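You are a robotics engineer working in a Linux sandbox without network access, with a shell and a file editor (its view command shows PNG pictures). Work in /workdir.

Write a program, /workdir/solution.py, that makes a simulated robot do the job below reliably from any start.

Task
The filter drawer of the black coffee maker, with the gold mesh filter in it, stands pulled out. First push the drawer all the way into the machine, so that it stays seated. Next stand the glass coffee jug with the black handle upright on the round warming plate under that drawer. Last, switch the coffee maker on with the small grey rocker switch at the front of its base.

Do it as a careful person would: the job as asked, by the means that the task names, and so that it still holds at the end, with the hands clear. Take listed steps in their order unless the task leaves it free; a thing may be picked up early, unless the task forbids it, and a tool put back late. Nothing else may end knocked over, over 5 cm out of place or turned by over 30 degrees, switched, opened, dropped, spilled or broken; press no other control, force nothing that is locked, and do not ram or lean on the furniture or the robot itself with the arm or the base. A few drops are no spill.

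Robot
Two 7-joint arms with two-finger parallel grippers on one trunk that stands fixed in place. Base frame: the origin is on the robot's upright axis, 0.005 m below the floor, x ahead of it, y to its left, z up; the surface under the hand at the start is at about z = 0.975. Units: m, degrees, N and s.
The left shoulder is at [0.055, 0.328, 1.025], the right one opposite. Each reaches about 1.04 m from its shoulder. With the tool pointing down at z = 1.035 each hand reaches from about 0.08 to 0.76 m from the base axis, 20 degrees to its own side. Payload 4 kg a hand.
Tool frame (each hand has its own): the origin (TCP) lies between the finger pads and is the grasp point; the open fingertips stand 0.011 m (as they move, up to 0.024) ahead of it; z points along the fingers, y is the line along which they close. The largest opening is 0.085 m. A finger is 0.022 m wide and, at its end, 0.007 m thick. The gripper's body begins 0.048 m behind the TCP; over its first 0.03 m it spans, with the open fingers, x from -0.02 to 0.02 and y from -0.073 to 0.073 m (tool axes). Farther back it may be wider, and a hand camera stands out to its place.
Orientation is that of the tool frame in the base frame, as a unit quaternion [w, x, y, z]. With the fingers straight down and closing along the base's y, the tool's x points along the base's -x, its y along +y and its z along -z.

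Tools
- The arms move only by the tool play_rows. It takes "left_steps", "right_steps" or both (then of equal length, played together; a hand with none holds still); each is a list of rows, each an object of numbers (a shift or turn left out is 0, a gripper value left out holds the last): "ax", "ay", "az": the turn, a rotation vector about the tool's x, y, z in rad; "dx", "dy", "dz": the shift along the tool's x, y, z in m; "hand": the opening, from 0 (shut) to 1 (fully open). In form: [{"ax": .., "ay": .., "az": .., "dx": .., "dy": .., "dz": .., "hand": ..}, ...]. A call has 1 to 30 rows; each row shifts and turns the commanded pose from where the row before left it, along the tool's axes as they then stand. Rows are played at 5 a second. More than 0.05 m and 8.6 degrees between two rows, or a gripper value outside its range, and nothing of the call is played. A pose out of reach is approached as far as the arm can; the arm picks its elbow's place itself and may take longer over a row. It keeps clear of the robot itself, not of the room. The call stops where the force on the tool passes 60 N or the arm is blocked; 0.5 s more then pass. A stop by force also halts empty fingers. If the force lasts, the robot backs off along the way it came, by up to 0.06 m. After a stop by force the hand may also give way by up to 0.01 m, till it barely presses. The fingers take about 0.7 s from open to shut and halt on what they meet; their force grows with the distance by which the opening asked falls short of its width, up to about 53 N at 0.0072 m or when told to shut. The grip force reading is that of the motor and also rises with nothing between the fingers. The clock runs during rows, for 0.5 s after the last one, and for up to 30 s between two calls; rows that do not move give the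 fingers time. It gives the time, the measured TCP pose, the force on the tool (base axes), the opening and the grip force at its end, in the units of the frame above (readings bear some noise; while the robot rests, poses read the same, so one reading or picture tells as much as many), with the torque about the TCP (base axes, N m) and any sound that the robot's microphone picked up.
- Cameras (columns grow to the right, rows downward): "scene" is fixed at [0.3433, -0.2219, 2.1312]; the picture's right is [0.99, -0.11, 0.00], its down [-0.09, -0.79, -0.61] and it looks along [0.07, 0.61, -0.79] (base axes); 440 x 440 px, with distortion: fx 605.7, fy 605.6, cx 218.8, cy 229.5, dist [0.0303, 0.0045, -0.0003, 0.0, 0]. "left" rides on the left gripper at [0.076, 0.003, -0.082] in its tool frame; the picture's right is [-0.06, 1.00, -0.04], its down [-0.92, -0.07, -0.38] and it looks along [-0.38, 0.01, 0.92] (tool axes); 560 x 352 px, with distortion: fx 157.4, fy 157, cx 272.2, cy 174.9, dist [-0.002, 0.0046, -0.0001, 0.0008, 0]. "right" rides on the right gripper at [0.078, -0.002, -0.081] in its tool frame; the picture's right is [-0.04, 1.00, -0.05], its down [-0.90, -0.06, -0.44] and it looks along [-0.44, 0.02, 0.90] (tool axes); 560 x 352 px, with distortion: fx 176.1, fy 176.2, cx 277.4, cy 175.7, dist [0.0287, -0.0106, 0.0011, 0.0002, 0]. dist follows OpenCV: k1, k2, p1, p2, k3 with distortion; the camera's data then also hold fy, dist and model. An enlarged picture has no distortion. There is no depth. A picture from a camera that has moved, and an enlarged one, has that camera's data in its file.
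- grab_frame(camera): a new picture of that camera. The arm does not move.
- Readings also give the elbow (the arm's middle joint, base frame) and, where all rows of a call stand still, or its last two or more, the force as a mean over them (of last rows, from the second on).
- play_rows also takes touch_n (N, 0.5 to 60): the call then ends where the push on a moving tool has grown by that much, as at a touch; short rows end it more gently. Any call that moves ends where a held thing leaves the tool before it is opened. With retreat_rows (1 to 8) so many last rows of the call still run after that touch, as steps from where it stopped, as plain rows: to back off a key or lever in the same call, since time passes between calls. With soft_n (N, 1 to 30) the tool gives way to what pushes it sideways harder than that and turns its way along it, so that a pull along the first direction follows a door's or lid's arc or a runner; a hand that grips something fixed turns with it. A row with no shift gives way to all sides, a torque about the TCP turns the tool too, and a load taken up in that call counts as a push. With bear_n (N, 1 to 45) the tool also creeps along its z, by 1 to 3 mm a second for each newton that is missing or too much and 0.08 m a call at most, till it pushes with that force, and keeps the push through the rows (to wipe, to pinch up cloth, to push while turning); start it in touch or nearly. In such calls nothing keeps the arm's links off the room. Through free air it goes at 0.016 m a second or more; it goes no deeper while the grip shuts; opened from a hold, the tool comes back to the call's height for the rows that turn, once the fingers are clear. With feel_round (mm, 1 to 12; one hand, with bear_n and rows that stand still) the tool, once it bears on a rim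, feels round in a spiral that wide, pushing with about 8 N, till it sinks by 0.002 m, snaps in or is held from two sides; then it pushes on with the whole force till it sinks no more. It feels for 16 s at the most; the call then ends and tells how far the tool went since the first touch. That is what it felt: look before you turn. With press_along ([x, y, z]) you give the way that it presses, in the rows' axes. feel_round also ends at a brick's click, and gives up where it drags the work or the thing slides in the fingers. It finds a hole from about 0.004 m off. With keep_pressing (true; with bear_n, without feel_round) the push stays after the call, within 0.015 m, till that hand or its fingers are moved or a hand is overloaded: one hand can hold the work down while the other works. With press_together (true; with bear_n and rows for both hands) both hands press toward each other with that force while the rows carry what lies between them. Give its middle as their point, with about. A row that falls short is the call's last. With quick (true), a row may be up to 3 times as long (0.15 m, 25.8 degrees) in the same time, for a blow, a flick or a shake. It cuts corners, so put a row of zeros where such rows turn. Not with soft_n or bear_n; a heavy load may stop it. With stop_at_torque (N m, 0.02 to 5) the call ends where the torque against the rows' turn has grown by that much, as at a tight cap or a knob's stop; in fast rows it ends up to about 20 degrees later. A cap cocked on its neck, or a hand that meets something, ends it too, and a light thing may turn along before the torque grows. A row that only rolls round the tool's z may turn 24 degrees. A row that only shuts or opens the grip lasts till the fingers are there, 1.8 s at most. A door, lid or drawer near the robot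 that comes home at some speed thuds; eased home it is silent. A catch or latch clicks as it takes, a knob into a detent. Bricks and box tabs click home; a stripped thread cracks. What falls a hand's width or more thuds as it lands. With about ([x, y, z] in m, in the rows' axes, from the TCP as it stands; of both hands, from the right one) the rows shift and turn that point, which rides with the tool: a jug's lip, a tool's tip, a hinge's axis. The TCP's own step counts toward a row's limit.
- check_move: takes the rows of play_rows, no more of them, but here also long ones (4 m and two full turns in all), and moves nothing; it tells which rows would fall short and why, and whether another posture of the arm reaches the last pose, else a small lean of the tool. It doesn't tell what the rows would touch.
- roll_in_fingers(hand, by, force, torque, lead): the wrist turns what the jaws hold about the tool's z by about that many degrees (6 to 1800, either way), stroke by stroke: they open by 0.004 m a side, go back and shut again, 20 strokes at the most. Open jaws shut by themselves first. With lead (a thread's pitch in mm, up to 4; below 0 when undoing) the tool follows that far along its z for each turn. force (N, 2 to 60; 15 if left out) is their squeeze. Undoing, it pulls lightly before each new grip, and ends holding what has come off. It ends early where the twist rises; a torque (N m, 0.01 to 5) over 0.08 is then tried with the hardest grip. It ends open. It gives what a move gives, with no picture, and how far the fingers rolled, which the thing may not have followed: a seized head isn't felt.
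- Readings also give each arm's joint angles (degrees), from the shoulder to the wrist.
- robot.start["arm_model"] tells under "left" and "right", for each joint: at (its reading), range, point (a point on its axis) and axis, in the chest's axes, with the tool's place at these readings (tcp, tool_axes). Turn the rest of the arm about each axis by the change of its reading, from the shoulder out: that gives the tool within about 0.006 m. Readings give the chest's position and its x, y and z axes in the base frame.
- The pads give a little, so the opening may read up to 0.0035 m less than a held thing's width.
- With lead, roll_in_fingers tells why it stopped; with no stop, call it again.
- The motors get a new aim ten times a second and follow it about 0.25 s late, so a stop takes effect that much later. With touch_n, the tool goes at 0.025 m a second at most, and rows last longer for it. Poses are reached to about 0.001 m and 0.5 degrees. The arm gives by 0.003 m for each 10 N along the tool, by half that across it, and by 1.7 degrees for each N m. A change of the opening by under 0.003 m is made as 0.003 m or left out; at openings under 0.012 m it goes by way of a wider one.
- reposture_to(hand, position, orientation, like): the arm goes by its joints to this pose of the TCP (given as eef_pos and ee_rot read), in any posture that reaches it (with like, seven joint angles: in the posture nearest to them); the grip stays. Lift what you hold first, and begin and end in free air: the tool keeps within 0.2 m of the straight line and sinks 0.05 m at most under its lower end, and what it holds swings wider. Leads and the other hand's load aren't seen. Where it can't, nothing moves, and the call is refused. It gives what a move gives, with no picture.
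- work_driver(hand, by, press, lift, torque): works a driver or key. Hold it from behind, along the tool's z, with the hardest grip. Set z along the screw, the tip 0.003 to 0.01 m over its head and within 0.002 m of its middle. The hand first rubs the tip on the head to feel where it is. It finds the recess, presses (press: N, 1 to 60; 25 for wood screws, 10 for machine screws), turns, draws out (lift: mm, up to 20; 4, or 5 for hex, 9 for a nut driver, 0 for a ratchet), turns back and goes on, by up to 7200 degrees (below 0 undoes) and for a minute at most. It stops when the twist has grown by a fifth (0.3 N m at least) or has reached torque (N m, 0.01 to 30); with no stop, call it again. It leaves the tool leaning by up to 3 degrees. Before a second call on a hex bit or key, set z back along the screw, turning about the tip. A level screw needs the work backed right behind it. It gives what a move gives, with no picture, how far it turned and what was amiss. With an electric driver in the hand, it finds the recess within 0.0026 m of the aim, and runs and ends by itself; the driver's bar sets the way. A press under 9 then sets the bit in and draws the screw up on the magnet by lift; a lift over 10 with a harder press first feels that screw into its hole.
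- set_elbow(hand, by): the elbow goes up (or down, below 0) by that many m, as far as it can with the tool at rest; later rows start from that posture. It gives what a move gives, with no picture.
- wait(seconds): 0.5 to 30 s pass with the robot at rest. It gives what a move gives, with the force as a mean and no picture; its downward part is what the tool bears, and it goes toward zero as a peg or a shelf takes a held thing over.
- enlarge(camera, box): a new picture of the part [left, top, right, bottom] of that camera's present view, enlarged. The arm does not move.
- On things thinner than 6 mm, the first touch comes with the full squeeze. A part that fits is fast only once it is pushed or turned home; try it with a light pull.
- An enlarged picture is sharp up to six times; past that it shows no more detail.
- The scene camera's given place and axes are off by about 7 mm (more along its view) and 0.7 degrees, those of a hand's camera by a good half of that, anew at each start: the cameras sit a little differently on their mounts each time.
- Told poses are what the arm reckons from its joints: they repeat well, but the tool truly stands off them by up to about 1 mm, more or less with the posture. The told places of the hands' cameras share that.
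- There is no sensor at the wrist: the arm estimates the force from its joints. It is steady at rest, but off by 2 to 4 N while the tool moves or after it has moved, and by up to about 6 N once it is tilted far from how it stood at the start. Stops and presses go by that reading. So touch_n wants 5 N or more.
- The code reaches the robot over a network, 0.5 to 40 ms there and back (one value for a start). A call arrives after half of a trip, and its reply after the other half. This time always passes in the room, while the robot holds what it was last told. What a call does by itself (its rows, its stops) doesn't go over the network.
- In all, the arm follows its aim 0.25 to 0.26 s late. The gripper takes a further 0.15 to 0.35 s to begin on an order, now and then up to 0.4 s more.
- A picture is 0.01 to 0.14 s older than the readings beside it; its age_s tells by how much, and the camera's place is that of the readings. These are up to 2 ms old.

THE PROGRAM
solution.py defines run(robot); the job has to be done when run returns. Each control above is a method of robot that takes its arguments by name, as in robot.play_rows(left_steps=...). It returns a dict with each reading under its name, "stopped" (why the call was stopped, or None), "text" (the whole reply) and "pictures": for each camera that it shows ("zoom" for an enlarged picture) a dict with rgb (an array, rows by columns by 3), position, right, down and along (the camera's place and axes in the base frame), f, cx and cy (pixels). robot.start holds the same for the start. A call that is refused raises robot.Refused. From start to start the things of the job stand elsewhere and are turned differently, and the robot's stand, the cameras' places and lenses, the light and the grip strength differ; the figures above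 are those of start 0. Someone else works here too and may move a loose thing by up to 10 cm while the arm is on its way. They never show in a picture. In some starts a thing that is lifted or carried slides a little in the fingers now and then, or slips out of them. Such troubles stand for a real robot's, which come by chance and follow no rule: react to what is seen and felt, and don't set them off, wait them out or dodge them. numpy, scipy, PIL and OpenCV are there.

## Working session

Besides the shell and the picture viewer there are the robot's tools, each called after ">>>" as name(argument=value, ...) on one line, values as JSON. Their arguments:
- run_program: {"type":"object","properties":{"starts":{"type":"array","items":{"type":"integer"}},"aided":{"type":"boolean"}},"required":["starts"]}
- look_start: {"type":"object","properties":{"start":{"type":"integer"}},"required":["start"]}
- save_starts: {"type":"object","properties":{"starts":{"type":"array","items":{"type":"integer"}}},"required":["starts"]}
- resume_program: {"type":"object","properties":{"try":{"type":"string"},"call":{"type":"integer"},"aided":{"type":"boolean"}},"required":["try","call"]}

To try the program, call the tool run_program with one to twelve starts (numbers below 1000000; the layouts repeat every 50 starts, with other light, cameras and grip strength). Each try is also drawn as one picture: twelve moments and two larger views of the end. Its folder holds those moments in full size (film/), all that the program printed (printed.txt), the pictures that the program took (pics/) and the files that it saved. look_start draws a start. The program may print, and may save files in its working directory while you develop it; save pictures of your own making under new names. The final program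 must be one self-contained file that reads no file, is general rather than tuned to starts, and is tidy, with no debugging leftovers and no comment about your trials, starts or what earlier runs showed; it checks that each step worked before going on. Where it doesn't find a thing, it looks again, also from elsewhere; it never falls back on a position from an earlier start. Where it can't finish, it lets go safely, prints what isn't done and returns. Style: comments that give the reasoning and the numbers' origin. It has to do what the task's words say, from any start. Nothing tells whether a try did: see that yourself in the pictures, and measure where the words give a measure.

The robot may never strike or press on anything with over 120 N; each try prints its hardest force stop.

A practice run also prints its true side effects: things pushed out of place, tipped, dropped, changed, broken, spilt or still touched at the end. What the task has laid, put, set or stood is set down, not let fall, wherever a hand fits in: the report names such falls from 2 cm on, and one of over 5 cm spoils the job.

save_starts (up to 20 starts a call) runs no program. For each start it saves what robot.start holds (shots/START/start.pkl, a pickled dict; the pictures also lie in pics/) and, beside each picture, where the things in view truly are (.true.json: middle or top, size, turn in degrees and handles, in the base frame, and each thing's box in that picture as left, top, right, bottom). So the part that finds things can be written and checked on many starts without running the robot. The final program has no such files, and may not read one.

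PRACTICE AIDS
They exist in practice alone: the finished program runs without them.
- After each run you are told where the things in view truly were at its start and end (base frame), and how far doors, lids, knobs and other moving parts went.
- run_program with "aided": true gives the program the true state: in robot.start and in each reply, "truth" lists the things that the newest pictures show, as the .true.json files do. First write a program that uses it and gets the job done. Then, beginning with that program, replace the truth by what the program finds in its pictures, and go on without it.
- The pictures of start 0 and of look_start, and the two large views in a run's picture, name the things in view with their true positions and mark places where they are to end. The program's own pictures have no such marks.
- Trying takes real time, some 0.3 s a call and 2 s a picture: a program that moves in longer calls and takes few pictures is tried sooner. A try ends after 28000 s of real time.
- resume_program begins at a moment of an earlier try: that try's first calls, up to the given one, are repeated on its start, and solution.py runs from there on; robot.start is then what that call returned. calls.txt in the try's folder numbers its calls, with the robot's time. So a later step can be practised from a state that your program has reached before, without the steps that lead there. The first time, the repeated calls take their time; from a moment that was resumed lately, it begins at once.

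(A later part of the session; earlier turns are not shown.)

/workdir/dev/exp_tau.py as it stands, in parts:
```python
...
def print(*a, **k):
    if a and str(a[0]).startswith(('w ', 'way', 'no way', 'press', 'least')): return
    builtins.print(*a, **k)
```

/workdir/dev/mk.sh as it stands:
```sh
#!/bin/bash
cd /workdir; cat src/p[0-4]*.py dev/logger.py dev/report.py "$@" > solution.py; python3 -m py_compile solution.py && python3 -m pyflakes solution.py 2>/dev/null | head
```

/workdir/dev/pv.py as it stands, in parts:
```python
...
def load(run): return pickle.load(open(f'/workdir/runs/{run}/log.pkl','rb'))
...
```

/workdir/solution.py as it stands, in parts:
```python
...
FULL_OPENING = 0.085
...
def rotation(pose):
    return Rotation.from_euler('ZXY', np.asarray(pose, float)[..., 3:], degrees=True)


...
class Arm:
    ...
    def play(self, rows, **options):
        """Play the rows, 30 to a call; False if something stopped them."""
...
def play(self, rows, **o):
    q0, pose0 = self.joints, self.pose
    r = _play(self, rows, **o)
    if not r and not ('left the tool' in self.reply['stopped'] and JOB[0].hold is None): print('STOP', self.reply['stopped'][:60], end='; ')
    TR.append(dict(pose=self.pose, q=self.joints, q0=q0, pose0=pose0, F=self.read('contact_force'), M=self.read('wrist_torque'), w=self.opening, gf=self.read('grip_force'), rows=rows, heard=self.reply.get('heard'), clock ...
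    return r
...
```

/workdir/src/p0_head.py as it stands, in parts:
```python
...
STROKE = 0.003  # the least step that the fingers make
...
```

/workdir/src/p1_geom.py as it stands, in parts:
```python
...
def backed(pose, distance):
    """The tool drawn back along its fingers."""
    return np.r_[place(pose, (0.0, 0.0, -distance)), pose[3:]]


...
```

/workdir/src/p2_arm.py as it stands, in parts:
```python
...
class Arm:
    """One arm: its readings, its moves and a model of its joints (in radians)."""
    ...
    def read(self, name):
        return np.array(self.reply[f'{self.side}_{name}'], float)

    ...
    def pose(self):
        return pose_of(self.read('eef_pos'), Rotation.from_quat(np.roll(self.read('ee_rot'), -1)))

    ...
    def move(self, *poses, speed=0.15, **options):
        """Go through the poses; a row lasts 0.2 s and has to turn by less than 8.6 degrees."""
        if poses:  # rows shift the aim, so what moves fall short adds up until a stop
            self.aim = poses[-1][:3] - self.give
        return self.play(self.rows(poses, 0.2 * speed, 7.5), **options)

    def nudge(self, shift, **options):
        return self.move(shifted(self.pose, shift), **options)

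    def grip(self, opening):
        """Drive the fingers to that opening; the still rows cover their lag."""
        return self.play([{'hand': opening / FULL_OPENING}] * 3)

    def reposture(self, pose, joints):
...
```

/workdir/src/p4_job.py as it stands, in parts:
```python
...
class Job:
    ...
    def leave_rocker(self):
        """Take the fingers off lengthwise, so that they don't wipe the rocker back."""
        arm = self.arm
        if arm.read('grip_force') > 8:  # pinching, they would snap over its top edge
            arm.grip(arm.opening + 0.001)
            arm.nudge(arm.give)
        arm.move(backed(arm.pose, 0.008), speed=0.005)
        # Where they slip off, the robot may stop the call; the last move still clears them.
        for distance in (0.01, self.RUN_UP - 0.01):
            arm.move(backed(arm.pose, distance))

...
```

```bash
cd /workdir && cat > dev/x_leave.py <<'E'

def run(robot):
    arm = Arm(robot, 'left')
    def show(n):
        sw=[t for t in arm.reply.get('truth',[]) if t['name']=='coffee maker switch']
        print(n, arm.reply['stopped'], 'w%.1f g%.0f'%(arm.opening*1e3, arm.read('grip_force')), arm.pose[:3], arm.read('contact_force'), [s.get('now') for s in sw])
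    show('start')
    arm.grip(arm.opening + 0.003); show('ease')
    arm.move(backed(arm.pose, 0.008), speed=0.005); show('back')
    arm.move(backed(arm.pose, 0.01)); show('back')
E
sed -n 1,42p src/p2_arm.py; sed -n 54,87p src/p2_arm.py; ls dev/*.py | tr '\n' ' '
```

```text
# ======== Moving


class Arm:
    """One arm: its readings, its moves and a model of its joints (in radians)."""
    NEAR_STOP = 0.05  # 3 degrees from the end of a joint's range
    # From the wrist by the elbow toward the shoulder. The robot picks the elbow's
    # place itself, so the links are taken as up to 4 cm thicker toward it.
    LINK_RADII = (0.075, 0.065, 0.07, 0.075, 0.085, 0.11, 0.09, 0.08, 0.07)

    def __init__(self, robot, side):
        self.robot, self.side, self.reply = robot, side, robot.start
        model, chest = robot.start['arm_model'][side], np.array(robot.start['chest position'])
        self.rest, self.limits = np.radians(model['at']), np.radians(model['range']).T
        self.points, self.axes = np.array(model['point']) + chest, unit(np.array(model['axis']))
        self.tcp, self.tool_axes = np.array(model['tcp']) + chest, np.array(model['tool_axes']).T
        self.lens = robot.start['pictures'][side]
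        self.camera = place(inverse(self.pose), self.lens['position'])  # in the tool frame
        self.camera_axes = rotation(self.pose).inv().apply(
            [self.lens[name] for name in ('right', 'down', 'along')])
        self.refused = np.zeros((0, 7))  # postures that the robot would not swing into
        self.free_force = np.zeros(3)    # what the force reads in free air
        self.aim = self.pose[:3]         # where the tool is told to be

    def read(self, name):
        return np.array(self.reply[f'{self.side}_{name}'], float)

    @property
    def pose(self):
        return pose_of(self.read('eef_pos'), Rotation.from_quat(np.roll(self.read('ee_rot'), -1)))

    @property
    def joints(self):
        return np.radians(self.read('joint angles'))

    @property
    def opening(self):
        return float(self.read('gripper_width'))

    @property
    def rows(self, poses, metres, degrees):
        """Rows, none longer than that, that lead from here through the poses."""
        track = [self.pose]
        for goal in poses:
            start = track[-1]
            change = difference(goal, start)
            count = int(np.ceil(extent(change, metres, degrees) - 1e-6))
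            track += [changed(start, change * (i + 1) / count) for i in range(count)]
        rows = []
        for start, goal in zip(track, track[1:]):
            step = compose(inverse(start), goal)
            values = np.r_[step[:3], rotation(step).as_rotvec()].tolist()
            rows.append(dict(zip(('dx', 'dy', 'dz', 'ax', 'ay', 'az'), values)))
        return rows

    def play(self, rows, **options):
        """Play the rows, 30 to a call; False if something stopped them."""
        for first in range(0, len(rows), 30):
            steps = {f'{self.side}_steps': rows[first:first + 30]}
            self.reply = self.robot.play_rows(**steps, **options)
            if self.reply['stopped']:
                self.aim = self.pose[:3]
                return False
        return True

    def move(self, *poses, speed=0.15, **options):
        """Go through the poses; a row lasts 0.2 s and has to turn by less than 8.6 degrees."""
        if poses:  # rows shift the aim, so what moves fall short adds up until a stop
            self.aim = poses[-1][:3] - self.give
        return self.play(self.rows(poses, 0.2 * speed, 7.5), **options)

    def nudge(self, shift, **options):
        return self.move(shifted(self.pose, shift), **options)

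dev/aided_scene.py dev/ba.py dev/base0.py dev/ed.py dev/exp_null.py dev/exp_tau.py dev/fake.py dev/fuzz.py dev/gal.py dev/kin0.py dev/lag.py dev/lg.py dev/logger.py dev/lv.py dev/mg.py dev/nm.py dev/null.py dev/null0.py dev/null1.py dev/ortho.py dev/ov.py dev/pv.py dev/replay.py dev/report.py dev/rk.py dev/rv.py dev/scan.py dev/sheet.py dev/slides.py dev/sq.py dev/t_fit.py dev/t_guess.py dev/t_held.py dev/t_jug.py dev/t_machine.py dev/t_rock.py dev/t_search.py dev/t_survey.py dev/t_switch.py dev/tab.py dev/td.py dev/tj.py dev/tk.py dev/tq.py dev/tr.py dev/ts.py dev/ts2.py dev/ts3.py dev/ts4.py dev/tune2.py dev/tune3.py dev/tune4.py dev/tune_rock.py dev/why.py dev/why_log.py dev/x_again.py dev/x_leave.py dev/x_release.py dev/x_release2.py dev/x_resume.py dev/x_retreat.py dev/x_views.py 
```

```bash
cd /workdir && cat dev/x_release2.py | head -40; cat > dev/x_leave.py <<'E'

def run(robot):
    robot.start['pictures'] = {s: robot.grab_frame(camera=s)['pictures'][s] for s in ('left',)}
    arm = Arm(robot, 'left')
    def show(n):
        sw=[t for t in arm.reply.get('truth',[]) if t['name']=='coffee maker switch']
        print(n, arm.reply['stopped'], 'w%.1f g%.0f'%(arm.opening*1e3, arm.read('grip_force')), arm.pose[:3], arm.read('contact_force'), [s.get('now') for s in sw])
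    show('start')
    arm.grip(arm.opening + EASE); show('ease')
    print(arm.reply['text'][:400])
    arm.move(backed(arm.pose, 0.008), speed=0.005); show('back')
    arm.move(backed(arm.pose, 0.01)); show('back')
E
(cat src/p[0-4]*.py dev/x_leave.py; echo "EASE=0.003") > solution.py
```

```text
_run2 = run
def run(robot):
    _run2(robot); job = JOB[0]; arm, scene = job.arm, job.scene
    import builtins, io
    out = []
    def st(tag=''):
        sw = {t['name']: t for t in arm.reply.get('truth', [])}.get('coffee maker switch', {})
        out.append(f"{tag}g{arm.read('grip_force'):.0f} r{sw.get('now', 99):.0f}")
    with contextlib.redirect_stdout(io.StringIO()):
      for variant in range(6):
        job.machine_is_on(); st('| '); arm.grip(0.04); way = job.go(job.plan_switching)
        contact, closing = way.squeeze.opening, rotation(scene.machine).apply(way.squeeze.closing)
        arm.grip(contact + 0.008); scene.see_base(arm, 0.002)
        for _ in range(2): job.travel(job.squeezing_pose(way, 0.005), touch_n=10)
        arm.tare(); floor = arm.pose[2] - 0.014
        for depth in np.arange(-0.005, 0.011, STROKE):
            job.bear_down(13, floor); before = arm.opening
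            if not arm.grip(contact - depth) and depth > 0 or arm.read('grip_force') > 13: break
            arm.nudge(closing * (before - arm.opening) / 2)
        st(f'd{1e3*depth:.0f} '); job.leave_rocker()
      job.machine_is_on(); st('| ')
    print('\n', *out)
```

>>> resume_program(try="061_start85", call=192, aided=true)

```text
start 85: the program ran to its end; ended at 308 s after 4 calls; force stops 0; side effects: the hand isn't clear of coffee switch; picture: runs/062_start85/film.png
truly, at the start (base frame, m): filter drawer middle [0.531, 0.441, 1.116], slid to 0.1196 (shut 0.0, open 0.12); coffee carafe middle [0.472, 0.42, 0.952], turned -174.0 degrees; coffee maker switch middle [0.588, 0.442, 0.903], turned to -12.0 degrees (shut -12.0, open 12.0); mesh coffee filter middle [0.552, 0.441, 1.13], turned -90.0 degrees; plastic bowl lid middle [0.658, -0.321, 1.013], turned 90.0 degrees; round storage lid middle [0.61, -0.479, 0.968], turned -90.0 degrees; dish rack middle [0.64, -0.426, 0.954], turned -90.0 degrees; glass turntable plate middle [0.485, -0.056, 0.952], turned -90.0 degrees; glass turntable plate middle [0.485, -0.052, 0.942], turned -90.0 degrees; dishwasher latch middle [0.307, -0.266, 0.776], slid to 0.0 (shut 0.0, open 0.053); stemless wine glass middle [0.67, -0.229, 0.941], turned -87.0 degrees; wooden drain board middle [0.645, -0.424, 0.889], turned -90.0 degrees; floral pot lid middle [0.469, 0.166, 0.986], turned -90.0 degrees; tub lid middle [0.702, -0.473, 0.976], turned -90.0 degrees; lid middle [0.747, -0.218, 0.98], turned -89.0 degrees; empty jam jar middle [0.747, -0.218, 0.935], turned -89.0 degrees
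truly, at the end (base frame, m): filter drawer middle [0.654, 0.444, 1.116], slid to 0.0 (shut 0.0, open 0.12); coffee carafe middle [0.658, 0.434, 0.991], turned -68.0 degrees; coffee maker switch middle [0.59, 0.445, 0.903], turned to -12.0 degrees (shut -12.0, open 12.0); water tank middle [0.677, 0.332, 1.015], turned -91.0 degrees; coffee maker middle [0.708, 0.409, 1.048], turned -91.0 degrees; little wooden sign middle [0.72, 0.191, 0.97], turned -90.0 degrees; floral pot lid middle [0.469, 0.166, 0.986], turned -90.0 degrees; plastic bowl lid middle [0.658, -0.321, 1.013], turned 90.0 degrees; round storage lid middle [0.61, -0.479, 0.968], turned -90.0 degrees; dish rack middle [0.64, -0.426, 0.954], turned -90.0 degrees; glass turntable plate middle [0.485, -0.056, 0.952], turned -90.0 degrees; vase of yellow flowers middle [0.796, 0.194, 1.029], turned -90.0 degrees; glass turntable plate middle [0.485, -0.052, 0.942], turned -90.0 degrees; stemless wine glass middle [0.67, -0.229, 0.941], turned -87.0 degrees; wooden drain board middle [0.645, -0.424, 0.889], turned -90.0 degrees; tub lid middle [0.702, -0.473, 0.976], turned -90.0 degrees
truly, parts that move: filter drawer slides from 0 (shut) to 120 (open) mm: 119.6 at the start, -0 to 119.6 on the way, 0 at the end; coffee maker switch turns from -12 (shut) to 12 (open) degrees: -12 at the start, -12 to 12 on the way, -12 at the end; dishwasher latch slides from 0 (shut) to 53 (open) mm: 0 at the start, 0 to 0 on the way, 0 at the end; cup cupboard left door turns from 0 (shut) to 86 (open) degrees: 0 at the start, 0 to 0 on the way, 0 at the end; towel drawer slides from 0 (shut) to 366 (open) mm: -0 at the start, -0 to -0 on the way, -0 at the end
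start None w20.4 g19 [0.5797 0.4581 0.9372] [-6.   0.7 16.4] [12.0]
ease None w23.6 g0 [0.5805 0.4586 0.9408] [ 0.1 -0.5  5.5] [-12.0]
clock: 304.7
left_eef_pos: [0.5805, 0.4586, 0.9408]
left_ee_rot: [-0.233, 0.799, -0.532, 0.154]
left_contact_force: [0.1, -0.5, 5.5]
left_mean force: [0.04, -0.41, 3.93]
left_wrist_torque: [0.0, 0.17, 0.02]
left_gripper_width: 0.0236
left_grip_force: 0.0
left_joint angles: [-20.8, 21.2, -14.0, 113.0, 41.4, 18.8, 40.2]
left_elbow: [0.1987, 0.389, 1.4181]
right_eef_pos: [0.3731, -0.3355, 1.129]
righ
back None w25.2 g0 [0.5771 0.4572 0.9367] [1.  0.8 6.1] [-12.0]
back None w23.6 g0 [0.5707 0.454  0.9426] [-0.3 -1.3  1.2] [-12.0]
```

```bash
cd /workdir && cat dev/x_release.py | tail -22; cat > dev/x_leave.py <<'E'

def run(robot):
    robot.start['pictures'] = {s: robot.grab_frame(camera=s)['pictures'][s] for s in ('left',)}
    arm = Arm(robot, 'left')
    def show(n):
        sw=[t for t in arm.reply.get('truth',[]) if t['name']=='coffee maker switch']
        print(n, arm.reply['clock'], arm.reply['stopped'], 'w%.1f g%.0f'%(arm.opening*1e3, arm.read('grip_force')), arm.pose[:3], arm.read('contact_force'), [s.get('now') for s in sw])
    show('start')
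    up = np.sign(rotation(arm.pose).apply((0,1,0))[2])
    arm.play([{'hand': (arm.opening + 0.003)/FULL_OPENING, 'dy': -up*0.0005}]*3); show('ease')
    print([l for l in arm.reply['text'].splitlines() if not l.startswith(('left_','right_','chest','clock'))][:3])
    arm.move(backed(arm.pose, 0.008), speed=0.005); show('back')
    arm.move(backed(arm.pose, 0.01)); show('back')
E
(cat src/p[0-4]*.py dev/x_leave.py) > solution.py
```

```text
        for _ in range(2): job.travel(job.squeezing_pose(way, 0.008, 0.005), touch_n=10)
        free, floor = arm.read('contact_force'), arm.pose[2] - 0.014
        for depth in np.arange(-0.005, 0.014, STROKE):
            job.bear_down(free, 13, floor); before = arm.opening; arm.grip(contact - depth)
            if arm.read('grip_force') > 13: break
            arm.nudge(closing * (before - arm.opening) / 2)
        st(f'{variant} ask{1e3*(contact-depth):.0f} ')
        if variant == 'C': arm.grip(arm.opening); st()
        if variant == 'O': arm.grip(arm.opening + 0.003); st()
        if variant in 'AB':
            for _ in range(12):
                arm.move(backed(arm.pose, 0.001) if variant == 'A' else shifted(arm.pose, (0, 0, 0.001)))
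                if _ % 2 or arm.read('grip_force') < 4: st()
                if arm.read('grip_force') < 4: break
        if variant == 'E':
            for _ in range(4):
                pose = arm.pose; fingers = rotation(pose).apply((0, 0, 1)); rock = 1.5 * np.cross(fingers, closing)
                lever = closing * arm.opening / 2 + fingers * tip_reach(arm.opening)
                arm.move(changed(pose, np.r_[np.cross(lever, np.radians(rock)), rock])); st()
                if arm.read('grip_force') < 4: break
        job.bear_down(free, 0, floor); st('U ')
        lifted = shifted(arm.pose, (0, 0, 0.005)); arm.move(lifted, backed(lifted, 0.06)); st('END ')
```

>>> resume_program(try="061_start85", call=192, aided=true)

```text
start 85: the program ran to its end; ended at 308 s after 4 calls; force stops 0; side effects: the hand isn't clear of coffee switch; picture: runs/063_start85/film.png
truly, at the start (base frame, m): filter drawer middle [0.531, 0.441, 1.116], slid to 0.1196 (shut 0.0, open 0.12); coffee carafe middle [0.472, 0.42, 0.952], turned -174.0 degrees; coffee maker switch middle [0.588, 0.442, 0.903], turned to -12.0 degrees (shut -12.0, open 12.0); mesh coffee filter middle [0.552, 0.441, 1.13], turned -90.0 degrees; plastic bowl lid middle [0.658, -0.321, 1.013], turned 90.0 degrees; round storage lid middle [0.61, -0.479, 0.968], turned -90.0 degrees; dish rack middle [0.64, -0.426, 0.954], turned -90.0 degrees; glass turntable plate middle [0.485, -0.056, 0.952], turned -90.0 degrees; glass turntable plate middle [0.485, -0.052, 0.942], turned -90.0 degrees; dishwasher latch middle [0.307, -0.266, 0.776], slid to 0.0 (shut 0.0, open 0.053); stemless wine glass middle [0.67, -0.229, 0.941], turned -87.0 degrees; wooden drain board middle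 [0.645, -0.424, 0.889], turned -90.0 degrees; floral pot lid middle [0.469, 0.166, 0.986], turned -90.0 degrees; tub lid middle [0.702, -0.473, 0.976], turned -90.0 degrees; lid middle [0.747, -0.218, 0.98], turned -89.0 degrees; empty jam jar middle [0.747, -0.218, 0.935], turned -89.0 degrees
truly, at the end (base frame, m): filter drawer middle [0.654, 0.444, 1.116], slid to 0.0 (shut 0.0, open 0.12); coffee carafe middle [0.658, 0.434, 0.991], turned -68.0 degrees; coffee maker switch middle [0.59, 0.445, 0.903], turned to -12.0 degrees (shut -12.0, open 12.0); water tank middle [0.677, 0.332, 1.015], turned -91.0 degrees; coffee maker middle [0.708, 0.409, 1.048], turned -91.0 degrees; little wooden sign middle [0.72, 0.191, 0.97], turned -90.0 degrees; floral pot lid middle [0.469, 0.166, 0.986], turned -90.0 degrees; plastic bowl lid middle [0.658, -0.321, 1.013], turned 90.0 degrees; round storage lid middle [0.61, -0.479, 0.968], turned -90.0 degrees; dish rack middle [0.64, -0.426, 0.954], turned -90.0 degrees; glass turntable plate middle [0.485, -0.056, 0.952], turned -90.0 degrees; vase of yellow flowers middle [0.796, 0.194, 1.029], turned -90.0 degrees; glass turntable plate middle [0.485, -0.052, 0.942], turned -90.0 degrees; stemless wine glass middle [0.67, -0.229, 0.941], turned -87.0 degrees; wooden drain board middle [0.645, -0.424, 0.889], turned -90.0 degrees; tub lid middle [0.702, -0.473, 0.976], turned -90.0 degrees
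truly, parts that move: filter drawer slides from 0 (shut) to 120 (open) mm: 119.6 at the start, 0 to 119.6 on the way, 0 at the end; coffee maker switch turns from -12 (shut) to 12 (open) degrees: -12 at the start, -12 to 12 on the way, -12 at the end; dishwasher latch slides from 0 (shut) to 53 (open) mm: 0 at the start, 0 to 0 on the way, 0 at the end
start 301.6 None w20.4 g19 [0.5797 0.4581 0.9372] [-6.   0.7 16.4] [12.0]
ease 304.7 None w26.4 g2 [0.5787 0.4572 0.9361] [-4.3 -1.1 17.4] [-12.0]
["left joints allow a turn about the tool's z of: [160.0, -320.0]"]
back 306.8 None w25.6 g1 [0.5768 0.4565 0.9366] [2.3 0.3 6. ] [-12.0]
back 307.6 None w23.6 g0 [0.5698 0.4539 0.9413] [-0.1 -1.1  1.3] [-12.0]
```

```bash
cd /workdir && grep -n "def press" -A14 src/p4_job.py; cat > dev/x_leave.py <<'E'

def run(robot):
    robot.start['pictures'] = {s: robot.grab_frame(camera=s)['pictures'][s] for s in ('left',)}
    arm = Arm(robot, 'left')
    def show(n):
        sw=[t for t in arm.reply.get('truth',[]) if t['name']=='coffee maker switch']
        print(n, arm.reply['clock'], arm.reply['stopped'], 'w%.1f g%.0f'%(arm.opening*1e3, arm.read('grip_force')), arm.pose[:3], arm.read('contact_force'), [s.get('now') for s in sw])
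    show('start')
    down = rotation(arm.pose).inv().apply((0,0,-1)).tolist()
    arm.play([{'hand': (arm.opening + 0.003)/FULL_OPENING}]*3, bear_n=13, press_along=down); show('ease')
    print([l for l in arm.reply['text'].splitlines() if not l.startswith(('left_','right_','chest','clock'))][:3])
    arm.move(backed(arm.pose, 0.008), speed=0.005); show('back')
    arm.move(backed(arm.pose, 0.01)); show('back')
E
(cat src/p[0-4]*.py dev/x_leave.py) > solution.py
```

```text
123:    def press(self, direction, depth, force):
124-        """Go on by millimetres till the push that way has grown by the force, or to that depth."""
125-        before = self.arm.push
126-        for _ in range(round(depth / 0.001)):
127-            going = self.arm.nudge(0.001 * np.asarray(direction))
128-            if not going or (self.arm.push - before) @ direction > force:
129-                break
130-
131-    def bear_down(self, force, floor):
132-        """Raise or lower the hand, not under the floor, till it bears down with that force."""
133-        arm = self.arm
134-        for _ in range(20):
135-            # Reaching out, the arm gives by 0.6 mm a newton or more, so 0.4 can't overshoot.
136-            # It counts as blocked once it gives by about 3 cm, which leaves 6 mm for the push.
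137-            sink = np.clip(4e-4 * (force + arm.push[2]), -0.005, 0.005)
```

>>> resume_program(try="061_start85", call=192, aided=true)

```text
start 85: the program ran to its end; ended at 306 s after 4 calls; force stops 0; side effects: the hand isn't clear of coffee switch; picture: runs/064_start85/film.png
truly, at the start (base frame, m): filter drawer middle [0.531, 0.441, 1.116], slid to 0.1196 (shut 0.0, open 0.12); coffee carafe middle [0.472, 0.42, 0.952], turned -174.0 degrees; coffee maker switch middle [0.588, 0.442, 0.903], turned to -12.0 degrees (shut -12.0, open 12.0); mesh coffee filter middle [0.552, 0.441, 1.13], turned -90.0 degrees; plastic bowl lid middle [0.658, -0.321, 1.013], turned 90.0 degrees; round storage lid middle [0.61, -0.479, 0.968], turned -90.0 degrees; dish rack middle [0.64, -0.426, 0.954], turned -90.0 degrees; glass turntable plate middle [0.485, -0.056, 0.952], turned -90.0 degrees; glass turntable plate middle [0.485, -0.052, 0.942], turned -90.0 degrees; dishwasher latch middle [0.307, -0.266, 0.776], slid to 0.0 (shut 0.0, open 0.053); stemless wine glass middle [0.67, -0.229, 0.941], turned -87.0 degrees; wooden drain board middle [0.645, -0.424, 0.889], turned -90.0 degrees; floral pot lid middle [0.469, 0.166, 0.986], turned -90.0 degrees; tub lid middle [0.702, -0.473, 0.976], turned -90.0 degrees; lid middle [0.747, -0.218, 0.98], turned -89.0 degrees; empty jam jar middle [0.747, -0.218, 0.935], turned -89.0 degrees
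truly, at the end (base frame, m): filter drawer middle [0.654, 0.444, 1.116], slid to 0.0 (shut 0.0, open 0.12); coffee carafe middle [0.658, 0.434, 0.991], turned -68.0 degrees; coffee maker switch middle [0.59, 0.445, 0.904], turned to 12.0 degrees (shut -12.0, open 12.0); water tank middle [0.677, 0.332, 1.015], turned -91.0 degrees; coffee maker middle [0.708, 0.409, 1.048], turned -91.0 degrees; little wooden sign middle [0.72, 0.191, 0.97], turned -90.0 degrees; plastic bowl lid middle [0.658, -0.321, 1.013], turned 90.0 degrees; floral pot lid middle [0.469, 0.166, 0.986], turned -90.0 degrees; round storage lid middle [0.61, -0.479, 0.968], turned -90.0 degrees; dish rack middle [0.64, -0.426, 0.954], turned -90.0 degrees; glass turntable plate middle [0.485, -0.056, 0.952], turned -90.0 degrees; vase of yellow flowers middle [0.796, 0.194, 1.029], turned -90.0 degrees; glass turntable plate middle [0.485, -0.052, 0.942], turned -90.0 degrees; stemless wine glass middle [0.67, -0.229, 0.941], turned -87.0 degrees; wooden drain board middle [0.645, -0.424, 0.889], turned -90.0 degrees; tub lid middle [0.702, -0.473, 0.976], turned -90.0 degrees
truly, parts that move: filter drawer slides from 0 (shut) to 120 (open) mm: 119.6 at the start, 0 to 119.6 on the way, 0 at the end; coffee maker switch turns from -12 (shut) to 12 (open) degrees: -12 at the start, -12 to 12 on the way, 12 at the end; dishwasher latch slides from 0 (shut) to 53 (open) mm: 0 at the start, 0 to 0 on the way, 0 at the end
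start 301.6 None w20.4 g19 [0.5797 0.4581 0.9372] [-6.   0.7 16.4] [12.0]
ease 302.8 None w24.4 g2 [0.5792 0.4578 0.9364] [-4.9 -0.9 12.3] [12.0]
["left joints allow a turn about the tool's z of: [160.0, -320.0]"]
back 305.0 None w24.0 g1 [0.5765 0.4567 0.9365] [1.7 1.5 4.1] [12.0]
back 305.7 None w23.2 g0 [0.5703 0.4547 0.9433] [0.1 0.2 0.4] [12.0]
```

```bash
cd /workdir && cp -r src src_bak_tidy3 && python3 - <<'E'
p='src/p4_job.py'
s=open(p).read()
old="""        if arm.read('grip_force') > 8:  # pinching, they would snap over its top edge
            arm.grip(arm.opening + 0.001)
            arm.nudge(arm.give)
"""
new="""        if arm.read('grip_force') > 8:  # pinching, they would snap over its top edge
            # Unless it is told to keep bearing down, the robot slackens before the fingers open.
            arm.grip(arm.opening + STROKE, bear_n=float(arm.read('contact_force')[2].clip(5, 30)),
                     press_along=rotation(arm.pose).inv().apply((0, 0, -1)).tolist())
            arm.nudge(arm.give)
"""
assert old in s
open(p,'w').write(s.replace(old,new))
p='src/p2_arm.py'
s=open(p).read()
old="""    def grip(self, opening):
        \"\"\"Drive the fingers to that opening; the still rows cover their lag.\"\"\"
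        return self.play([{'hand': opening / FULL_OPENING}] * 3)
"""
new="""    def grip(self, opening, **options):
        \"\"\"Drive the fingers to that opening; the still rows cover their lag.\"\"\"
        return self.play([{'hand': opening / FULL_OPENING}] * 3, **options)
"""
assert old in s
open(p,'w').write(s.replace(old,new))
E
grep -n "^STROKE" src/*.py; awk 'length>100' src/*.py; dev/mk.sh dev/x_release2.py
```

```text
src/p0_head.py:76:STROKE = 0.003  # the least step that the fingers make
```

>>> run_program(starts=[85,139,65,137], aided=true)

```text
start 85: the program ran to its end; ended at 619 s after 374 calls; force stops 0; side effects: none; picture: runs/065_start85/film.png
truly, at the start (base frame, m): filter drawer middle [0.531, 0.441, 1.116], slid to 0.1196 (shut 0.0, open 0.12); coffee carafe middle [0.472, 0.42, 0.952], turned -174.0 degrees; coffee maker switch middle [0.588, 0.442, 0.903], turned to -12.0 degrees (shut -12.0, open 12.0); mesh coffee filter middle [0.552, 0.441, 1.13], turned -90.0 degrees; plastic bowl lid middle [0.658, -0.321, 1.013], turned 90.0 degrees; round storage lid middle [0.61, -0.479, 0.968], turned -90.0 degrees; dish rack middle [0.64, -0.426, 0.954], turned -90.0 degrees; glass turntable plate middle [0.485, -0.056, 0.952], turned -90.0 degrees; glass turntable plate middle [0.485, -0.052, 0.942], turned -90.0 degrees; dishwasher latch middle [0.307, -0.266, 0.776], slid to 0.0 (shut 0.0, open 0.053); stemless wine glass middle [0.67, -0.229, 0.941], turned -87.0 degrees; wooden drain board middle [0.645, -0.424, 0.889], turned -90.0 degrees; floral pot lid middle [0.469, 0.166, 0.986], turned -90.0 degrees; tub lid middle [0.702, -0.473, 0.976], turned -90.0 degrees; lid middle [0.747, -0.218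, 0.98], turned -89.0 degrees; empty jam jar middle [0.747, -0.218, 0.935], turned -89.0 degrees
truly, at the end (base frame, m): filter drawer middle [0.652, 0.442, 1.116], slid to 0.0 (shut 0.0, open 0.12); coffee carafe middle [0.654, 0.431, 0.991], turned -67.0 degrees; coffee maker switch middle [0.588, 0.442, 0.904], turned to 12.0 degrees (shut -12.0, open 12.0); mesh coffee filter middle [0.672, 0.442, 1.13], turned -90.0 degrees; water tank middle [0.676, 0.33, 1.015], turned -90.0 degrees; coffee maker middle [0.706, 0.407, 1.048], turned -90.0 degrees; floral pot lid middle [0.469, 0.166, 0.986], turned -90.0 degrees; plastic bowl lid middle [0.658, -0.321, 1.013], turned 90.0 degrees; little wooden sign middle [0.72, 0.191, 0.97], turned -90.0 degrees; round storage lid middle [0.61, -0.479, 0.968], turned -90.0 degrees; dish rack middle [0.64, -0.426, 0.954], turned -90.0 degrees; vase of yellow flowers middle [0.796, 0.194, 1.029], turned -90.0 degrees; glass turntable plate middle [0.485, -0.056, 0.952], turned -90.0 degrees; glass turntable plate middle [0.485, -0.052, 0.942], turned -90.0 degrees; dishwasher latch middle [0.307, -0.266, 0.776], slid to 0.0 (shut 0.0, open 0.053); stemless wine glass middle [0.67, -0.229, 0.941], turned -87.0 degrees
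truly, parts that move: filter drawer slides from 0 (shut) to 120 (open) mm: 119.6 at the start, -0 to 119.6 on the way, 0 at the end; coffee maker switch turns from -12 (shut) to 12 (open) degrees: -12 at the start, -12 to 12 on the way, 12 at the end; dishwasher latch slides from 0 (shut) to 53 (open) mm: 0 at the start, 0 to 0 on the way, 0 at the end; cup cupboard left door turns from 0 (shut) to 86 (open) degrees: 0 at the start, 0 to 0 on the way, 0 at the end; towel drawer slides from 0 (shut) to 366 (open) mm: -0 at the start, -0 to -0 on the way, -0 at the end
M78 130/131; M73 132/131; B!58; M80 -1/0; - 
 turn 114 6mm p90 c7.3; swing 
 place 203 13mm p45 c4.0; swing R80 -11/-12; 
 sq c0.2 w25 24 149 -90; R82 12/12; M84 -1/0; 
 | g0 r12 d10 g19 r12 | g0 r12 d10 g19 r12 | g0 r12 d10 g20 r12 | g0 r12 d10 g6 r12 | g0 r12 d10 g19 r12 | g0 r12 d10 g20 r12 | g0 r12

start 139: the program ran to its end; ended at 666 s after 406 calls; force stops 0; side effects: none; picture: runs/065_start139/film.png
truly, at the start (base frame, m): filter drawer middle [0.524, 0.499, 1.12], slid to 0.1124 (shut 0.0, open 0.122); coffee carafe middle [0.471, 0.529, 0.954], turned 159.0 degrees; warming plate top [0.659, 0.51, 0.925], turned -85.0 degrees; coffee maker switch middle [0.572, 0.503, 0.905], turned to -12.0 degrees (shut -12.0, open 12.0); round storage lid middle [0.666, -0.422, 0.969], turned -86.0 degrees; plastic bowl lid middle [0.703, -0.259, 1.015], turned 95.0 degrees; dish rack middle [0.692, -0.366, 0.956], turned -85.0 degrees; dishwasher latch middle [0.345, -0.231, 0.776], slid to 0.0 (shut 0.0, open 0.053); floral pot lid middle [0.475, 0.216, 0.983], turned -86.0 degrees; mesh coffee filter middle [0.544, 0.501, 1.134], turned -85.0 degrees; glass turntable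 plate middle [0.507, -0.006, 0.951], turned -85.0 degrees; wooden drain board middle [0.697, -0.364, 0.891], turned -85.0 degrees; glass turntable plate middle [0.507, -0.002, 0.941], turned -85.0 degrees; stemless wine glass middle [0.689, -0.137, 0.943], turned -85.0 degrees; tub lid middle [0.758, -0.409, 0.978], turned -85.0 degrees; dishwasher program dial middle [0.331, -0.437, 0.709], turned to 0.0 degrees (shut 0.0, open 180.0)
truly, at the end (base frame, m): filter drawer middle [0.639, 0.511, 1.12], slid to 0.0 (shut 0.0, open 0.122); coffee carafe middle [0.641, 0.502, 0.993], turned -64.0 degrees; warming plate top [0.662, 0.513, 0.925], turned -87.0 degrees; coffee maker switch middle [0.575, 0.508, 0.906], turned to 12.0 degrees (shut -12.0, open 12.0); mesh coffee filter middle [0.66, 0.512, 1.134], turned -87.0 degrees; water tank middle [0.671, 0.4, 1.017], turned -87.0 degrees; coffee maker middle [0.696, 0.479, 1.051], turned -87.0 degrees; floral pot lid middle [0.475, 0.216, 0.983], turned -86.0 degrees; little wooden sign middle [0.725, 0.261, 0.971], turned -85.0 degrees; round storage lid middle [0.666, -0.422, 0.969], turned -86.0 degrees; vase of yellow flowers middle [0.801, 0.27, 1.028], turned -85.0 degrees; plastic bowl lid middle [0.703, -0.259, 1.015], turned 95.0 degrees; dish rack middle [0.692, -0.366, 0.956], turned -85.0 degrees; dishwasher latch middle [0.345, -0.231, 0.776], slid to 0.0 (shut 0.0, open 0.053); towel drawer middle [0.477, 0.331, 0.694], slid to 0.0 (shut 0.0, open 0.37); glass turntable plate middle [0.507, -0.006, 0.951], turned -85.0 degrees
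truly, parts that move: filter drawer slides from 0 (shut) to 122 (open) mm: 112.4 at the start, -0 to 112.4 on the way, 0 at the end; coffee maker switch turns from -12 (shut) to 12 (open) degrees: -12 at the start, -12 to 12 on the way, 12 at the end; dishwasher latch slides from 0 (shut) to 53 (open) mm: 0 at the start, 0 to 0 on the way, 0 at the end; dishwasher program dial turns from 0 (shut) to 180 (open) degrees: 0 at the start, 0 to 0 on the way, 0 at the end; cup cupboard left door turns from 0 (shut) to 86 (open) degrees: 0 at the start, 0 to 0 on the way, 0 at the end; towel drawer slides from 0 (shut) to 370 (open) mm: 0 at the start, 0 to 0 on the way, 0 at the end
swing M84 122/122; M82 121/122; M81 -1/0; FJ!51 694,-69; - - 
 turn 95 6mm p90 c6.4; STOP stopped in row 2 (left hand): the force on the tool changed ; Beginning anew: stopped in row 2 (left hand): the force on the tool changed by as much as was asked; the commanded pose now lies on the row's line, as far along as the tool got
J!100 49,0; - 
 turn 145 6mm p90 c8.6; swing 
 place 203 13mm p45 c4.3; swing R86 -12/-12; 
 sq c0.2 w26 24 149 -90; B73; R89 10/7; 
 sq c0.2 w26 24 149 -90; B72; R90 14/12; M85 -5,-0,1,2.4,k-5 -2/0; 
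 | g0 r12 d7 g17 r12 | g0 r12 d4 g22 r12 | g0 r12 d1 g17 r12 | g0 r12 d1 g17 r12 | g0 r12 d7 g16 r12 | g0 r12 d4 g17 r12 | g0 r12

start 65: the program ran to its end; ended at 606 s after 374 calls; force stops 0; side effects: none; picture: runs/065_start65/film.png
truly, at the start (base frame, m): filter drawer middle [0.511, 0.475, 1.224], slid to 0.1266 (shut 0.0, open 0.132); coffee carafe middle [0.435, 0.458, 1.044], turned -130.0 degrees; coffee maker switch middle [0.569, 0.478, 0.99], turned to -12.0 degrees (shut -12.0, open 12.0); floral pot lid middle [0.452, 0.171, 1.079], turned -87.0 degrees; mesh coffee filter middle [0.534, 0.476, 1.239], turned -87.0 degrees; glass turntable plate middle [0.48, -0.072, 1.041], turned -87.0 degrees; water tank middle [0.672, 0.36, 1.112], turned -87.0 degrees; glass turntable plate middle [0.48, -0.067, 1.03], turned -87.0 degrees; plastic bowl lid middle [0.683, -0.351, 1.11], turned 93.0 degrees; stemless wine glass middle [0.673, -0.226, 1.032], turned -87.0 degrees; dish rack middle [0.668, -0.469, 1.048], turned -87.0 degrees; round storage lid middle [0.637, -0.543, 1.062], turned -87.0 degrees; baking sheet middle [0.475, 0.03, 1.01], turned -86.0 degrees; baking sheet middle [0.475, 0.034, 0.998], turned -87.0 degrees; baking sheet middle [0.475, 0.038, 0.986], turned -89.0 degrees; wooden drain board middle [0.673, -0.467, 0.975], turned -87.0 degrees
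truly, at the end (base frame, m): filter drawer middle [0.643, 0.483, 1.224], slid to 0.0 (shut 0.0, open 0.132); coffee carafe middle [0.648, 0.473, 1.086], turned -58.0 degrees; coffee maker switch middle [0.574, 0.482, 0.991], turned to 12.0 degrees (shut -12.0, open 12.0); water tank middle [0.673, 0.361, 1.112], turned -89.0 degrees; coffee maker middle [0.704, 0.446, 1.149], turned -89.0 degrees; floral pot lid middle [0.452, 0.171, 1.079], turned -87.0 degrees; glass turntable plate middle [0.48, -0.072, 1.041], turned -87.0 degrees; glass turntable plate middle [0.48, -0.067, 1.03], turned -87.0 degrees; plastic bowl lid middle [0.683, -0.351, 1.11], turned 93.0 degrees; little wooden sign middle [0.725, 0.21, 1.065], turned -87.0 degrees; stemless wine glass middle [0.673, -0.226, 1.032], turned -87.0 degrees; dish rack middle [0.668, -0.469, 1.048], turned -87.0 degrees; round storage lid middle [0.637, -0.543, 1.062], turned -87.0 degrees; wooden drain board middle [0.673, -0.467, 0.975], turned -87.0 degrees; vase of yellow flowers middle [0.809, 0.217, 1.122], turned -87.0 degrees; baking sheet middle [0.475, 0.03, 1.01], turned -86.0 degrees
truly, parts that move: filter drawer slides from 0 (shut) to 132 (open) mm: 126.6 at the start, -0 to 126.6 on the way, 0 at the end; coffee maker switch turns from -12 (shut) to 12 (open) degrees: -12 at the start, -12 to 12 on the way, 12 at the end
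M76 127/127; M82 126/127; M84 0/-0; FJ73; - 
 turn 57 14mm p90 c3.6; swing 
 place 210 14mm p39 c3.3; swing 
 place 210 14mm p39 c1.8; R84 -13/-12; 
 sq c0.0 w25 24 143 -70; R87 12/12; M88 -0/0; 
 | g0 r12 d7 g24 r12 | g0 r12 d7 g17 r12 | g0 r12 d7 g17 r12 | g0 r12 d7 g16 r12 | g0 r12 d7 g16 r12 | g0 r12 d7 g20 r12 | g0 r12

start 137: the program ran to its end; ended at 632 s after 462 calls; force stops 0; side effects: none; picture: runs/065_start137/film.png
truly, at the start (base frame, m): filter drawer middle [0.858, -0.139, 1.232], slid to 0.1277 (shut 0.0, open 0.133); coffee carafe middle [0.695, -0.018, 1.051], turned -55.0 degrees; coffee maker switch middle [0.902, -0.176, 0.997], turned to -12.0 degrees (shut -12.0, open 12.0); floral pot lid middle [0.608, -0.328, 1.084], turned -129.0 degrees; baking sheet middle [0.53, -0.447, 1.018], turned -128.0 degrees; baking sheet middle [0.533, -0.444, 1.005], turned -129.0 degrees; baking sheet middle [0.535, -0.441, 0.993], turned -131.0 degrees; glass turntable plate middle [0.466, -0.526, 1.048], turned -129.0 degrees; glass turntable plate middle [0.468, -0.523, 1.037], turned -129.0 degrees; drying mat middle [0.537, -0.479, 0.979], turned -129.0 degrees; little wooden sign middle [0.838, -0.482, 1.071], turned -129.0 degrees; water tank middle [0.9, -0.333, 1.12], turned -129.0 degrees; balled-up oven mitt middle [0.78, -0.611, 1.021]; towel drawer middle [0.696, -0.239, 0.766], slid to 0.0 (shut 0.0, open 0.404); dishwasher start button middle [0.265, -0.414, 0.778], slid to -0.0 (shut 0.0, open 0.003); mesh coffee filter middle [0.875, -0.153, 1.248], turned -129.0 degrees
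truly, at the end (base frame, m): filter drawer middle [0.966, -0.22, 1.232], slid to 0.0 (shut 0.0, open 0.133); coffee carafe middle [0.963, -0.232, 1.093], turned -102.0 degrees; coffee maker switch middle [0.914, -0.173, 0.998], turned to 12.0 degrees (shut -12.0, open 12.0); water tank middle [0.904, -0.331, 1.12], turned -132.0 degrees; coffee maker middle [0.985, -0.289, 1.157], turned -132.0 degrees; floral pot lid middle [0.608, -0.328, 1.084], turned -129.0 degrees; little wooden sign middle [0.838, -0.482, 1.071], turned -129.0 degrees; vase of yellow flowers middle [0.905, -0.533, 1.126], turned -129.0 degrees; coffee maker cord middle [1.001, -0.521, 1.015]; towel drawer middle [0.696, -0.239, 0.766], slid to 0.0 (shut 0.0, open 0.404); baking sheet middle [0.53, -0.447, 1.018], turned -128.0 degrees; baking sheet middle [0.533, -0.444, 1.005], turned -129.0 degrees; baking sheet middle [0.535, -0.441, 0.993], turned -131.0 degrees; coffee maker plug middle [1.014, -0.571, 1.158], turned -129.0 degrees
truly, parts that move: filter drawer slides from 0 (shut) to 133 (open) mm: 127.7 at the start, -0 to 127.7 on the way, 0 at the end; coffee maker switch turns from -12 (shut) to 12 (open) degrees: -12 at the start, -12 to 12 on the way, 12 at the end; towel drawer slides from 0 (shut) to 404 (open) mm: 0 at the start, 0 to 0 on the way, 0 at the end; dishwasher start button slides from 0 (shut) to 3 (open) mm: -0 at the start, -0 to -0 on the way, -0 at the end
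swing M79 121/127; swing M79 7,3,1,-0.4,k0 128/127; swing M82 127/127; M88 0/0; - 
 turn -45 14mm p55 c6.0; 
 place 210 14mm p30 c1.9; R82 -11/-12; 
 sq c0.1 w25 32 137 120; R80 1/1; 
 sq c0.1 w25 32 137 120; R85 12/12; M80 -2/0; 
 | g0 r12 d7 g14 r12 | g0 r12 d10 g1 r10 | g0 r10 d10 g9 r12 | g0 r12 d7 g1 r12 | g0 r12 d10 g6 r12 | g0 r12 d10 g8 r12 | g0 r12
```

```bash
cd /workdir && python3 - <<'E'
import pickle,numpy as np
np.set_printoptions(precision=3,suppress=True)
L=pickle.load(open('runs/065_start139/log.pkl','rb'))
T=L['tr']
last=None
for i,t in enumerate(T[:90]):
    j=t['T'].get('coffee carafe')
    if j:
        m=np.array(j['middle'])
        if last is None or np.linalg.norm(m-last)>0.003:
            for u in range(max(i-2,0),i+1): print(u,T[u]['clock'],T[u]['pose'],'w%.3f'%T[u]['w'],T[u]['F'],T[u]['T'].get('coffee carafe',{}).get('middle'))
            print()
        last=m
    if i>62: break
E
sed -n 380,396p src/p4_job.py
```

```text
                        turns.setdefault((spin, None if rest else staging[:3]), 2 * cost)
            turned = routes.branch('turn', turns, turns.get)
            for i in (1, 2, 3):
                self.carried(turned, lambda way, i=i: self.turning_stations(way)[i])
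            turned.extend(lambda way: backed(way.poses[-1], 0.05), self.OPENING, carrying=True)
            way = turned.best()
            if way is not None:
                return way
        return None

    def take_jug(self, way):
        """After a last look, grip the jug and lift it; the opening tells what was gripped."""
        scene, arm = self.scene, self.arm
        if not scene.jug_in_place(arm):
            raise Mishap('the jug has been moved')
        self.trail = [scene.jug]
        self.travel(compose(scene.jug, way.grasp.hand), touch_n=10)Traceback (most recent call last):
  File "<stdin>", line 9, in <module>
KeyError: 'middle'
```

```bash
cd /workdir && python3 - <<'E'
import pickle,numpy as np
np.set_printoptions(precision=3,suppress=True)
L=pickle.load(open('runs/065_start139/log.pkl','rb'))
T=L['tr']
last=None
j0=next(t['T']['coffee carafe'] for t in T if 'coffee carafe' in t['T']); print(list(j0))
key=[k for k in j0 if k in('centre','center','position','pos','at')] or [k for k in j0 if np.shape(j0[k])==(3,)]
key=key[0]
for i,t in enumerate(T[:75]):
    j=t['T'].get('coffee carafe')
    if i>22: print(i,t['clock'],t['pose'],'w%.3f'%t['w'],t['F'],np.array(j[key]) if j else None)
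E
```

```text
['name', 'centre', 'size', 'yaw', 'tilt', 'foot_top_z', 'handles']
23 53.1 [  0.474   0.482   1.162  24.479  -0.405 126.696] w0.000 [-5.6 -0.2 21.1] [0.471 0.529 0.954]
24 53.8 [  0.474   0.482   1.162  24.53   -0.25  126.924] w0.000 [-4.2  0.1 16.2] [0.471 0.529 0.954]
25 54.5 [  0.475   0.482   1.162  24.541  -0.229 127.025] w0.000 [-4.  -0.1 14.7] [0.471 0.529 0.954]
26 55.9 [  0.478   0.483   1.162  24.379  -0.301 126.935] w0.000 [-6.4 -1.8 14.9] [0.471 0.529 0.954]
27 56.6 [  0.478   0.483   1.162  24.379  -0.301 126.935] w0.000 [-6.3 -2.2 16.5] [0.471 0.529 0.954]
28 57.9 [  0.482   0.483   1.162  24.379  -0.301 126.935] w0.000 [-6.9 -2.5 17.1] [0.471 0.529 0.954]
29 58.6 [  0.483   0.483   1.162  24.368  -0.322 126.835] w0.000 [-6.9 -2.6 20.2] [0.471 0.529 0.954]
30 60.0 [  0.487   0.483   1.162  24.368  -0.322 126.835] w0.000 [-6.6 -1.7 20.2] [0.471 0.529 0.954]
31 61.3 [  0.491   0.484   1.162  24.368  -0.322 126.835] w0.000 [-6.4 -1.8 20.3] [0.471 0.529 0.954]
32 62.6 [  0.495   0.484   1.162  24.368  -0.322 126.835] w0.000 [-5.6 -2.3 20.6] [0.471 0.529 0.954]
33 63.3 [  0.495   0.484   1.162  24.379  -0.301 126.935] w0.000 [-4.8 -2.3 17.4] [0.471 0.529 0.954]
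34 64.0 [  0.495   0.484   1.162  24.379  -0.301 126.935] w0.000 [-4.6 -2.2 15.6] [0.471 0.529 0.954]
35 65.4 [  0.499   0.484   1.162  24.329  -0.401 126.956] w0.000 [-5.8 -2.7 16.6] [0.471 0.529 0.954]
36 67.1 [  0.503   0.485   1.162  24.329  -0.401 126.956] w0.000 [-6.1 -3.  16.6] [0.471 0.529 0.954]
37 68.4 [  0.507   0.485   1.162  24.329  -0.401 126.956] w0.000 [-5.6 -3.5 15.5] [0.471 0.529 0.954]
38 69.7 [  0.511   0.485   1.162  24.329  -0.401 126.956] w0.000 [-6.2 -3.5 15. ] [0.471 0.529 0.954]
39 70.5 [  0.512   0.486   1.162  24.329  -0.401 126.956] w0.000 [-5.8 -3.5 16.9] [0.471 0.529 0.954]
40 71.8 [  0.515   0.486   1.162  24.329  -0.401 126.956] w0.000 [-6.7 -3.8 17.1] [0.471 0.529 0.954]
41 72.5 [  0.515   0.486   1.162  24.218  -0.372 126.845] w0.000 [-6.4 -3.8 18.7] [0.471 0.529 0.954]
42 73.8 [  0.519   0.486   1.162  24.218  -0.372 126.845] w0.000 [-6.7 -2.7 18.4] [0.471 0.529 0.954]
43 75.2 [  0.525   0.487   1.162  24.168  -0.473 126.866] w0.000 [-6.6 -3.9 19.8] [0.471 0.529 0.954]
44 76.5 [  0.528   0.487   1.162  24.168  -0.473 126.866] w0.000 [-6.8 -4.2 19.3] [0.471 0.529 0.954]
45 77.8 [  0.532   0.487   1.162  24.157  -0.494 126.766] w0.000 [-6.3 -4.  19.8] [0.471 0.529 0.954]
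46 79.1 [  0.537   0.488   1.162  24.157  -0.494 126.766] w0.000 [-6.7 -4.6 19.8] [0.471 0.529 0.954]
47 80.5 [  0.541   0.488   1.162  24.007  -0.544 126.776] w0.000 [-7.2 -4.4 18.3] [0.471 0.529 0.954]
48 81.5 [  0.541   0.488   1.162  24.146  -0.515 126.666] w0.000 [-7.3 -4.6 21.7] [0.471 0.529 0.954]
49 82.8 [  0.545   0.489   1.162  24.146  -0.515 126.666] w0.000 [-7.1 -5.  21.7] [0.471 0.529 0.954]
50 84.1 [  0.55    0.489   1.162  24.096  -0.615 126.687] w0.000 [-6.6 -6.1 22.1] [0.471 0.529 0.954]
51 85.4 [  0.554   0.489   1.162  24.096  -0.615 126.687] w0.000 [-6.3 -5.9 21.6] [0.471 0.529 0.954]
52 86.8 [  0.559   0.49    1.162  24.096  -0.615 126.687] w0.000 [-6.8 -7.  22.5] [0.471 0.529 0.954]
53 88.1 [  0.56    0.49    1.162  23.845  -0.615 126.686] w0.000 [-14.4 -10.1  22.7] [0.471 0.529 0.954]
54 89.2 [  0.56    0.49    1.162  23.884  -0.536 126.564] w0.000 [-11.5  -8.3  22.2] [0.471 0.529 0.954]
55 89.9 [  0.56    0.49    1.162  23.884  -0.536 126.564] w0.000 [-9.2 -8.  21.9] [0.471 0.529 0.954]
56 90.6 [  0.56    0.49    1.162  23.905  -0.547 126.514] w0.000 [-6.6 -7.6 21.5] [0.471 0.529 0.954]
57 91.4 [  0.56    0.49    1.162  23.895  -0.515 126.665] w0.000 [-4.6 -7.  14.1] [0.471 0.529 0.954]
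58 92.1 [  0.561   0.49    1.162  23.947  -0.308 127.145] w0.000 [-2.9 -6.3  7. ] [0.471 0.529 0.954]
59 92.8 [  0.56    0.491   1.162  23.857  -0.237 127.234] w0.000 [-1.7 -5.3  4.4] [0.471 0.529 0.954]
60 93.5 [  0.56    0.491   1.162  24.018  -0.112 127.575] w0.000 [ 0.2 -4.   1.5] [0.471 0.529 0.954]
61 94.9 [  0.555   0.493   1.177  24.68    0.019 127.915] w0.000 [-0.5  0.9 -1.4] [0.471 0.529 0.954]
62 96.2 [  0.559   0.494   1.176  24.69    0.041 128.015] w0.000 [-5.8  0.3  0.1] [0.471 0.529 0.954]
63 97.5 [  0.518   0.474   1.214  24.579   0.068 127.904] w0.000 [ 1.7  1.4 -0.6] [0.471 0.529 0.954]
64 100.3 [  0.393   0.32    1.215  44.447  -0.187 135.094] w0.000 [ 0.   0.8 -0.4] [0.471 0.529 0.954]
65 102.4 [  0.393   0.32    1.215  44.447  -0.187 135.094] w0.085 [-0.1  0.7 -0.4] [0.471 0.529 0.954]
66 112.8 [  0.371   0.474   1.187  13.235   0.229 175.009] w0.085 [1.7 0.2 1. ] [0.471 0.529 0.954]
67 114.9 [  0.372   0.467   1.187  28.631   0.06  175.134] w0.085 [ 0.3  0.1 -0.8] [0.471 0.529 0.954]
68 116.0 [  0.371   0.466   1.187  28.516  -0.047 175.161] w0.085 [ 0.3  0.1 -1. ] [0.471 0.529 0.954]
69 121.6 [  0.372   0.466   1.187  28.516  -0.047 175.161] w0.050 [ 0.2  0.1 -0.9] [0.471 0.529 0.954]
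70 130.3 [  0.427   0.48    1.084 128.817  -0.054 179.847] w0.050 [-0.2  0.7  0.4] [0.471 0.529 0.954]
71 133.4 [   0.429    0.481    1.037  129.329   -0.256 -179.995] w0.050 [0.3 1.2 0.9] [0.428 0.503 0.954]
72 134.5 [   0.428    0.48     1.037  129.177   -0.256 -179.995] w0.050 [1.1 0.8 0.1] [0.428 0.503 0.954]
73 135.8 [   0.428    0.48     1.097  129.177   -0.256 -179.995] w0.050 [ 1.1  0.9 -1.1] [0.428 0.503 0.954]
74 140.2 [   0.428    0.48     1.096  129.177   -0.256 -179.995] w0.050 [ 1.2  0.9 -1. ] [0.428 0.503 0.954]
```

```bash
cd /workdir && cat src/p[0-4]*.py > solution.py && python3 -m py_compile solution.py && python3 -m pyflakes solution.py; awk 'length>100' solution.py | wc -l; wc solution.py; grep -n -i -E "truth|open\(|pickle|debug|trial|start [0-9]|layout" solution.py; grep -n "print(" solution.py; md5sum solution.py
```

```text
0
 1698 10458 87740 solution.py
1670:                print(f'Beginning anew: {mishap}')
1697:        print(f'Not done: {"; ".join(step[0] for step in undone)} ({reason}).')
47e5a2d75facaea7f1b0486bdfb3e662  solution.py
python3.13: No module named pyflakes
```

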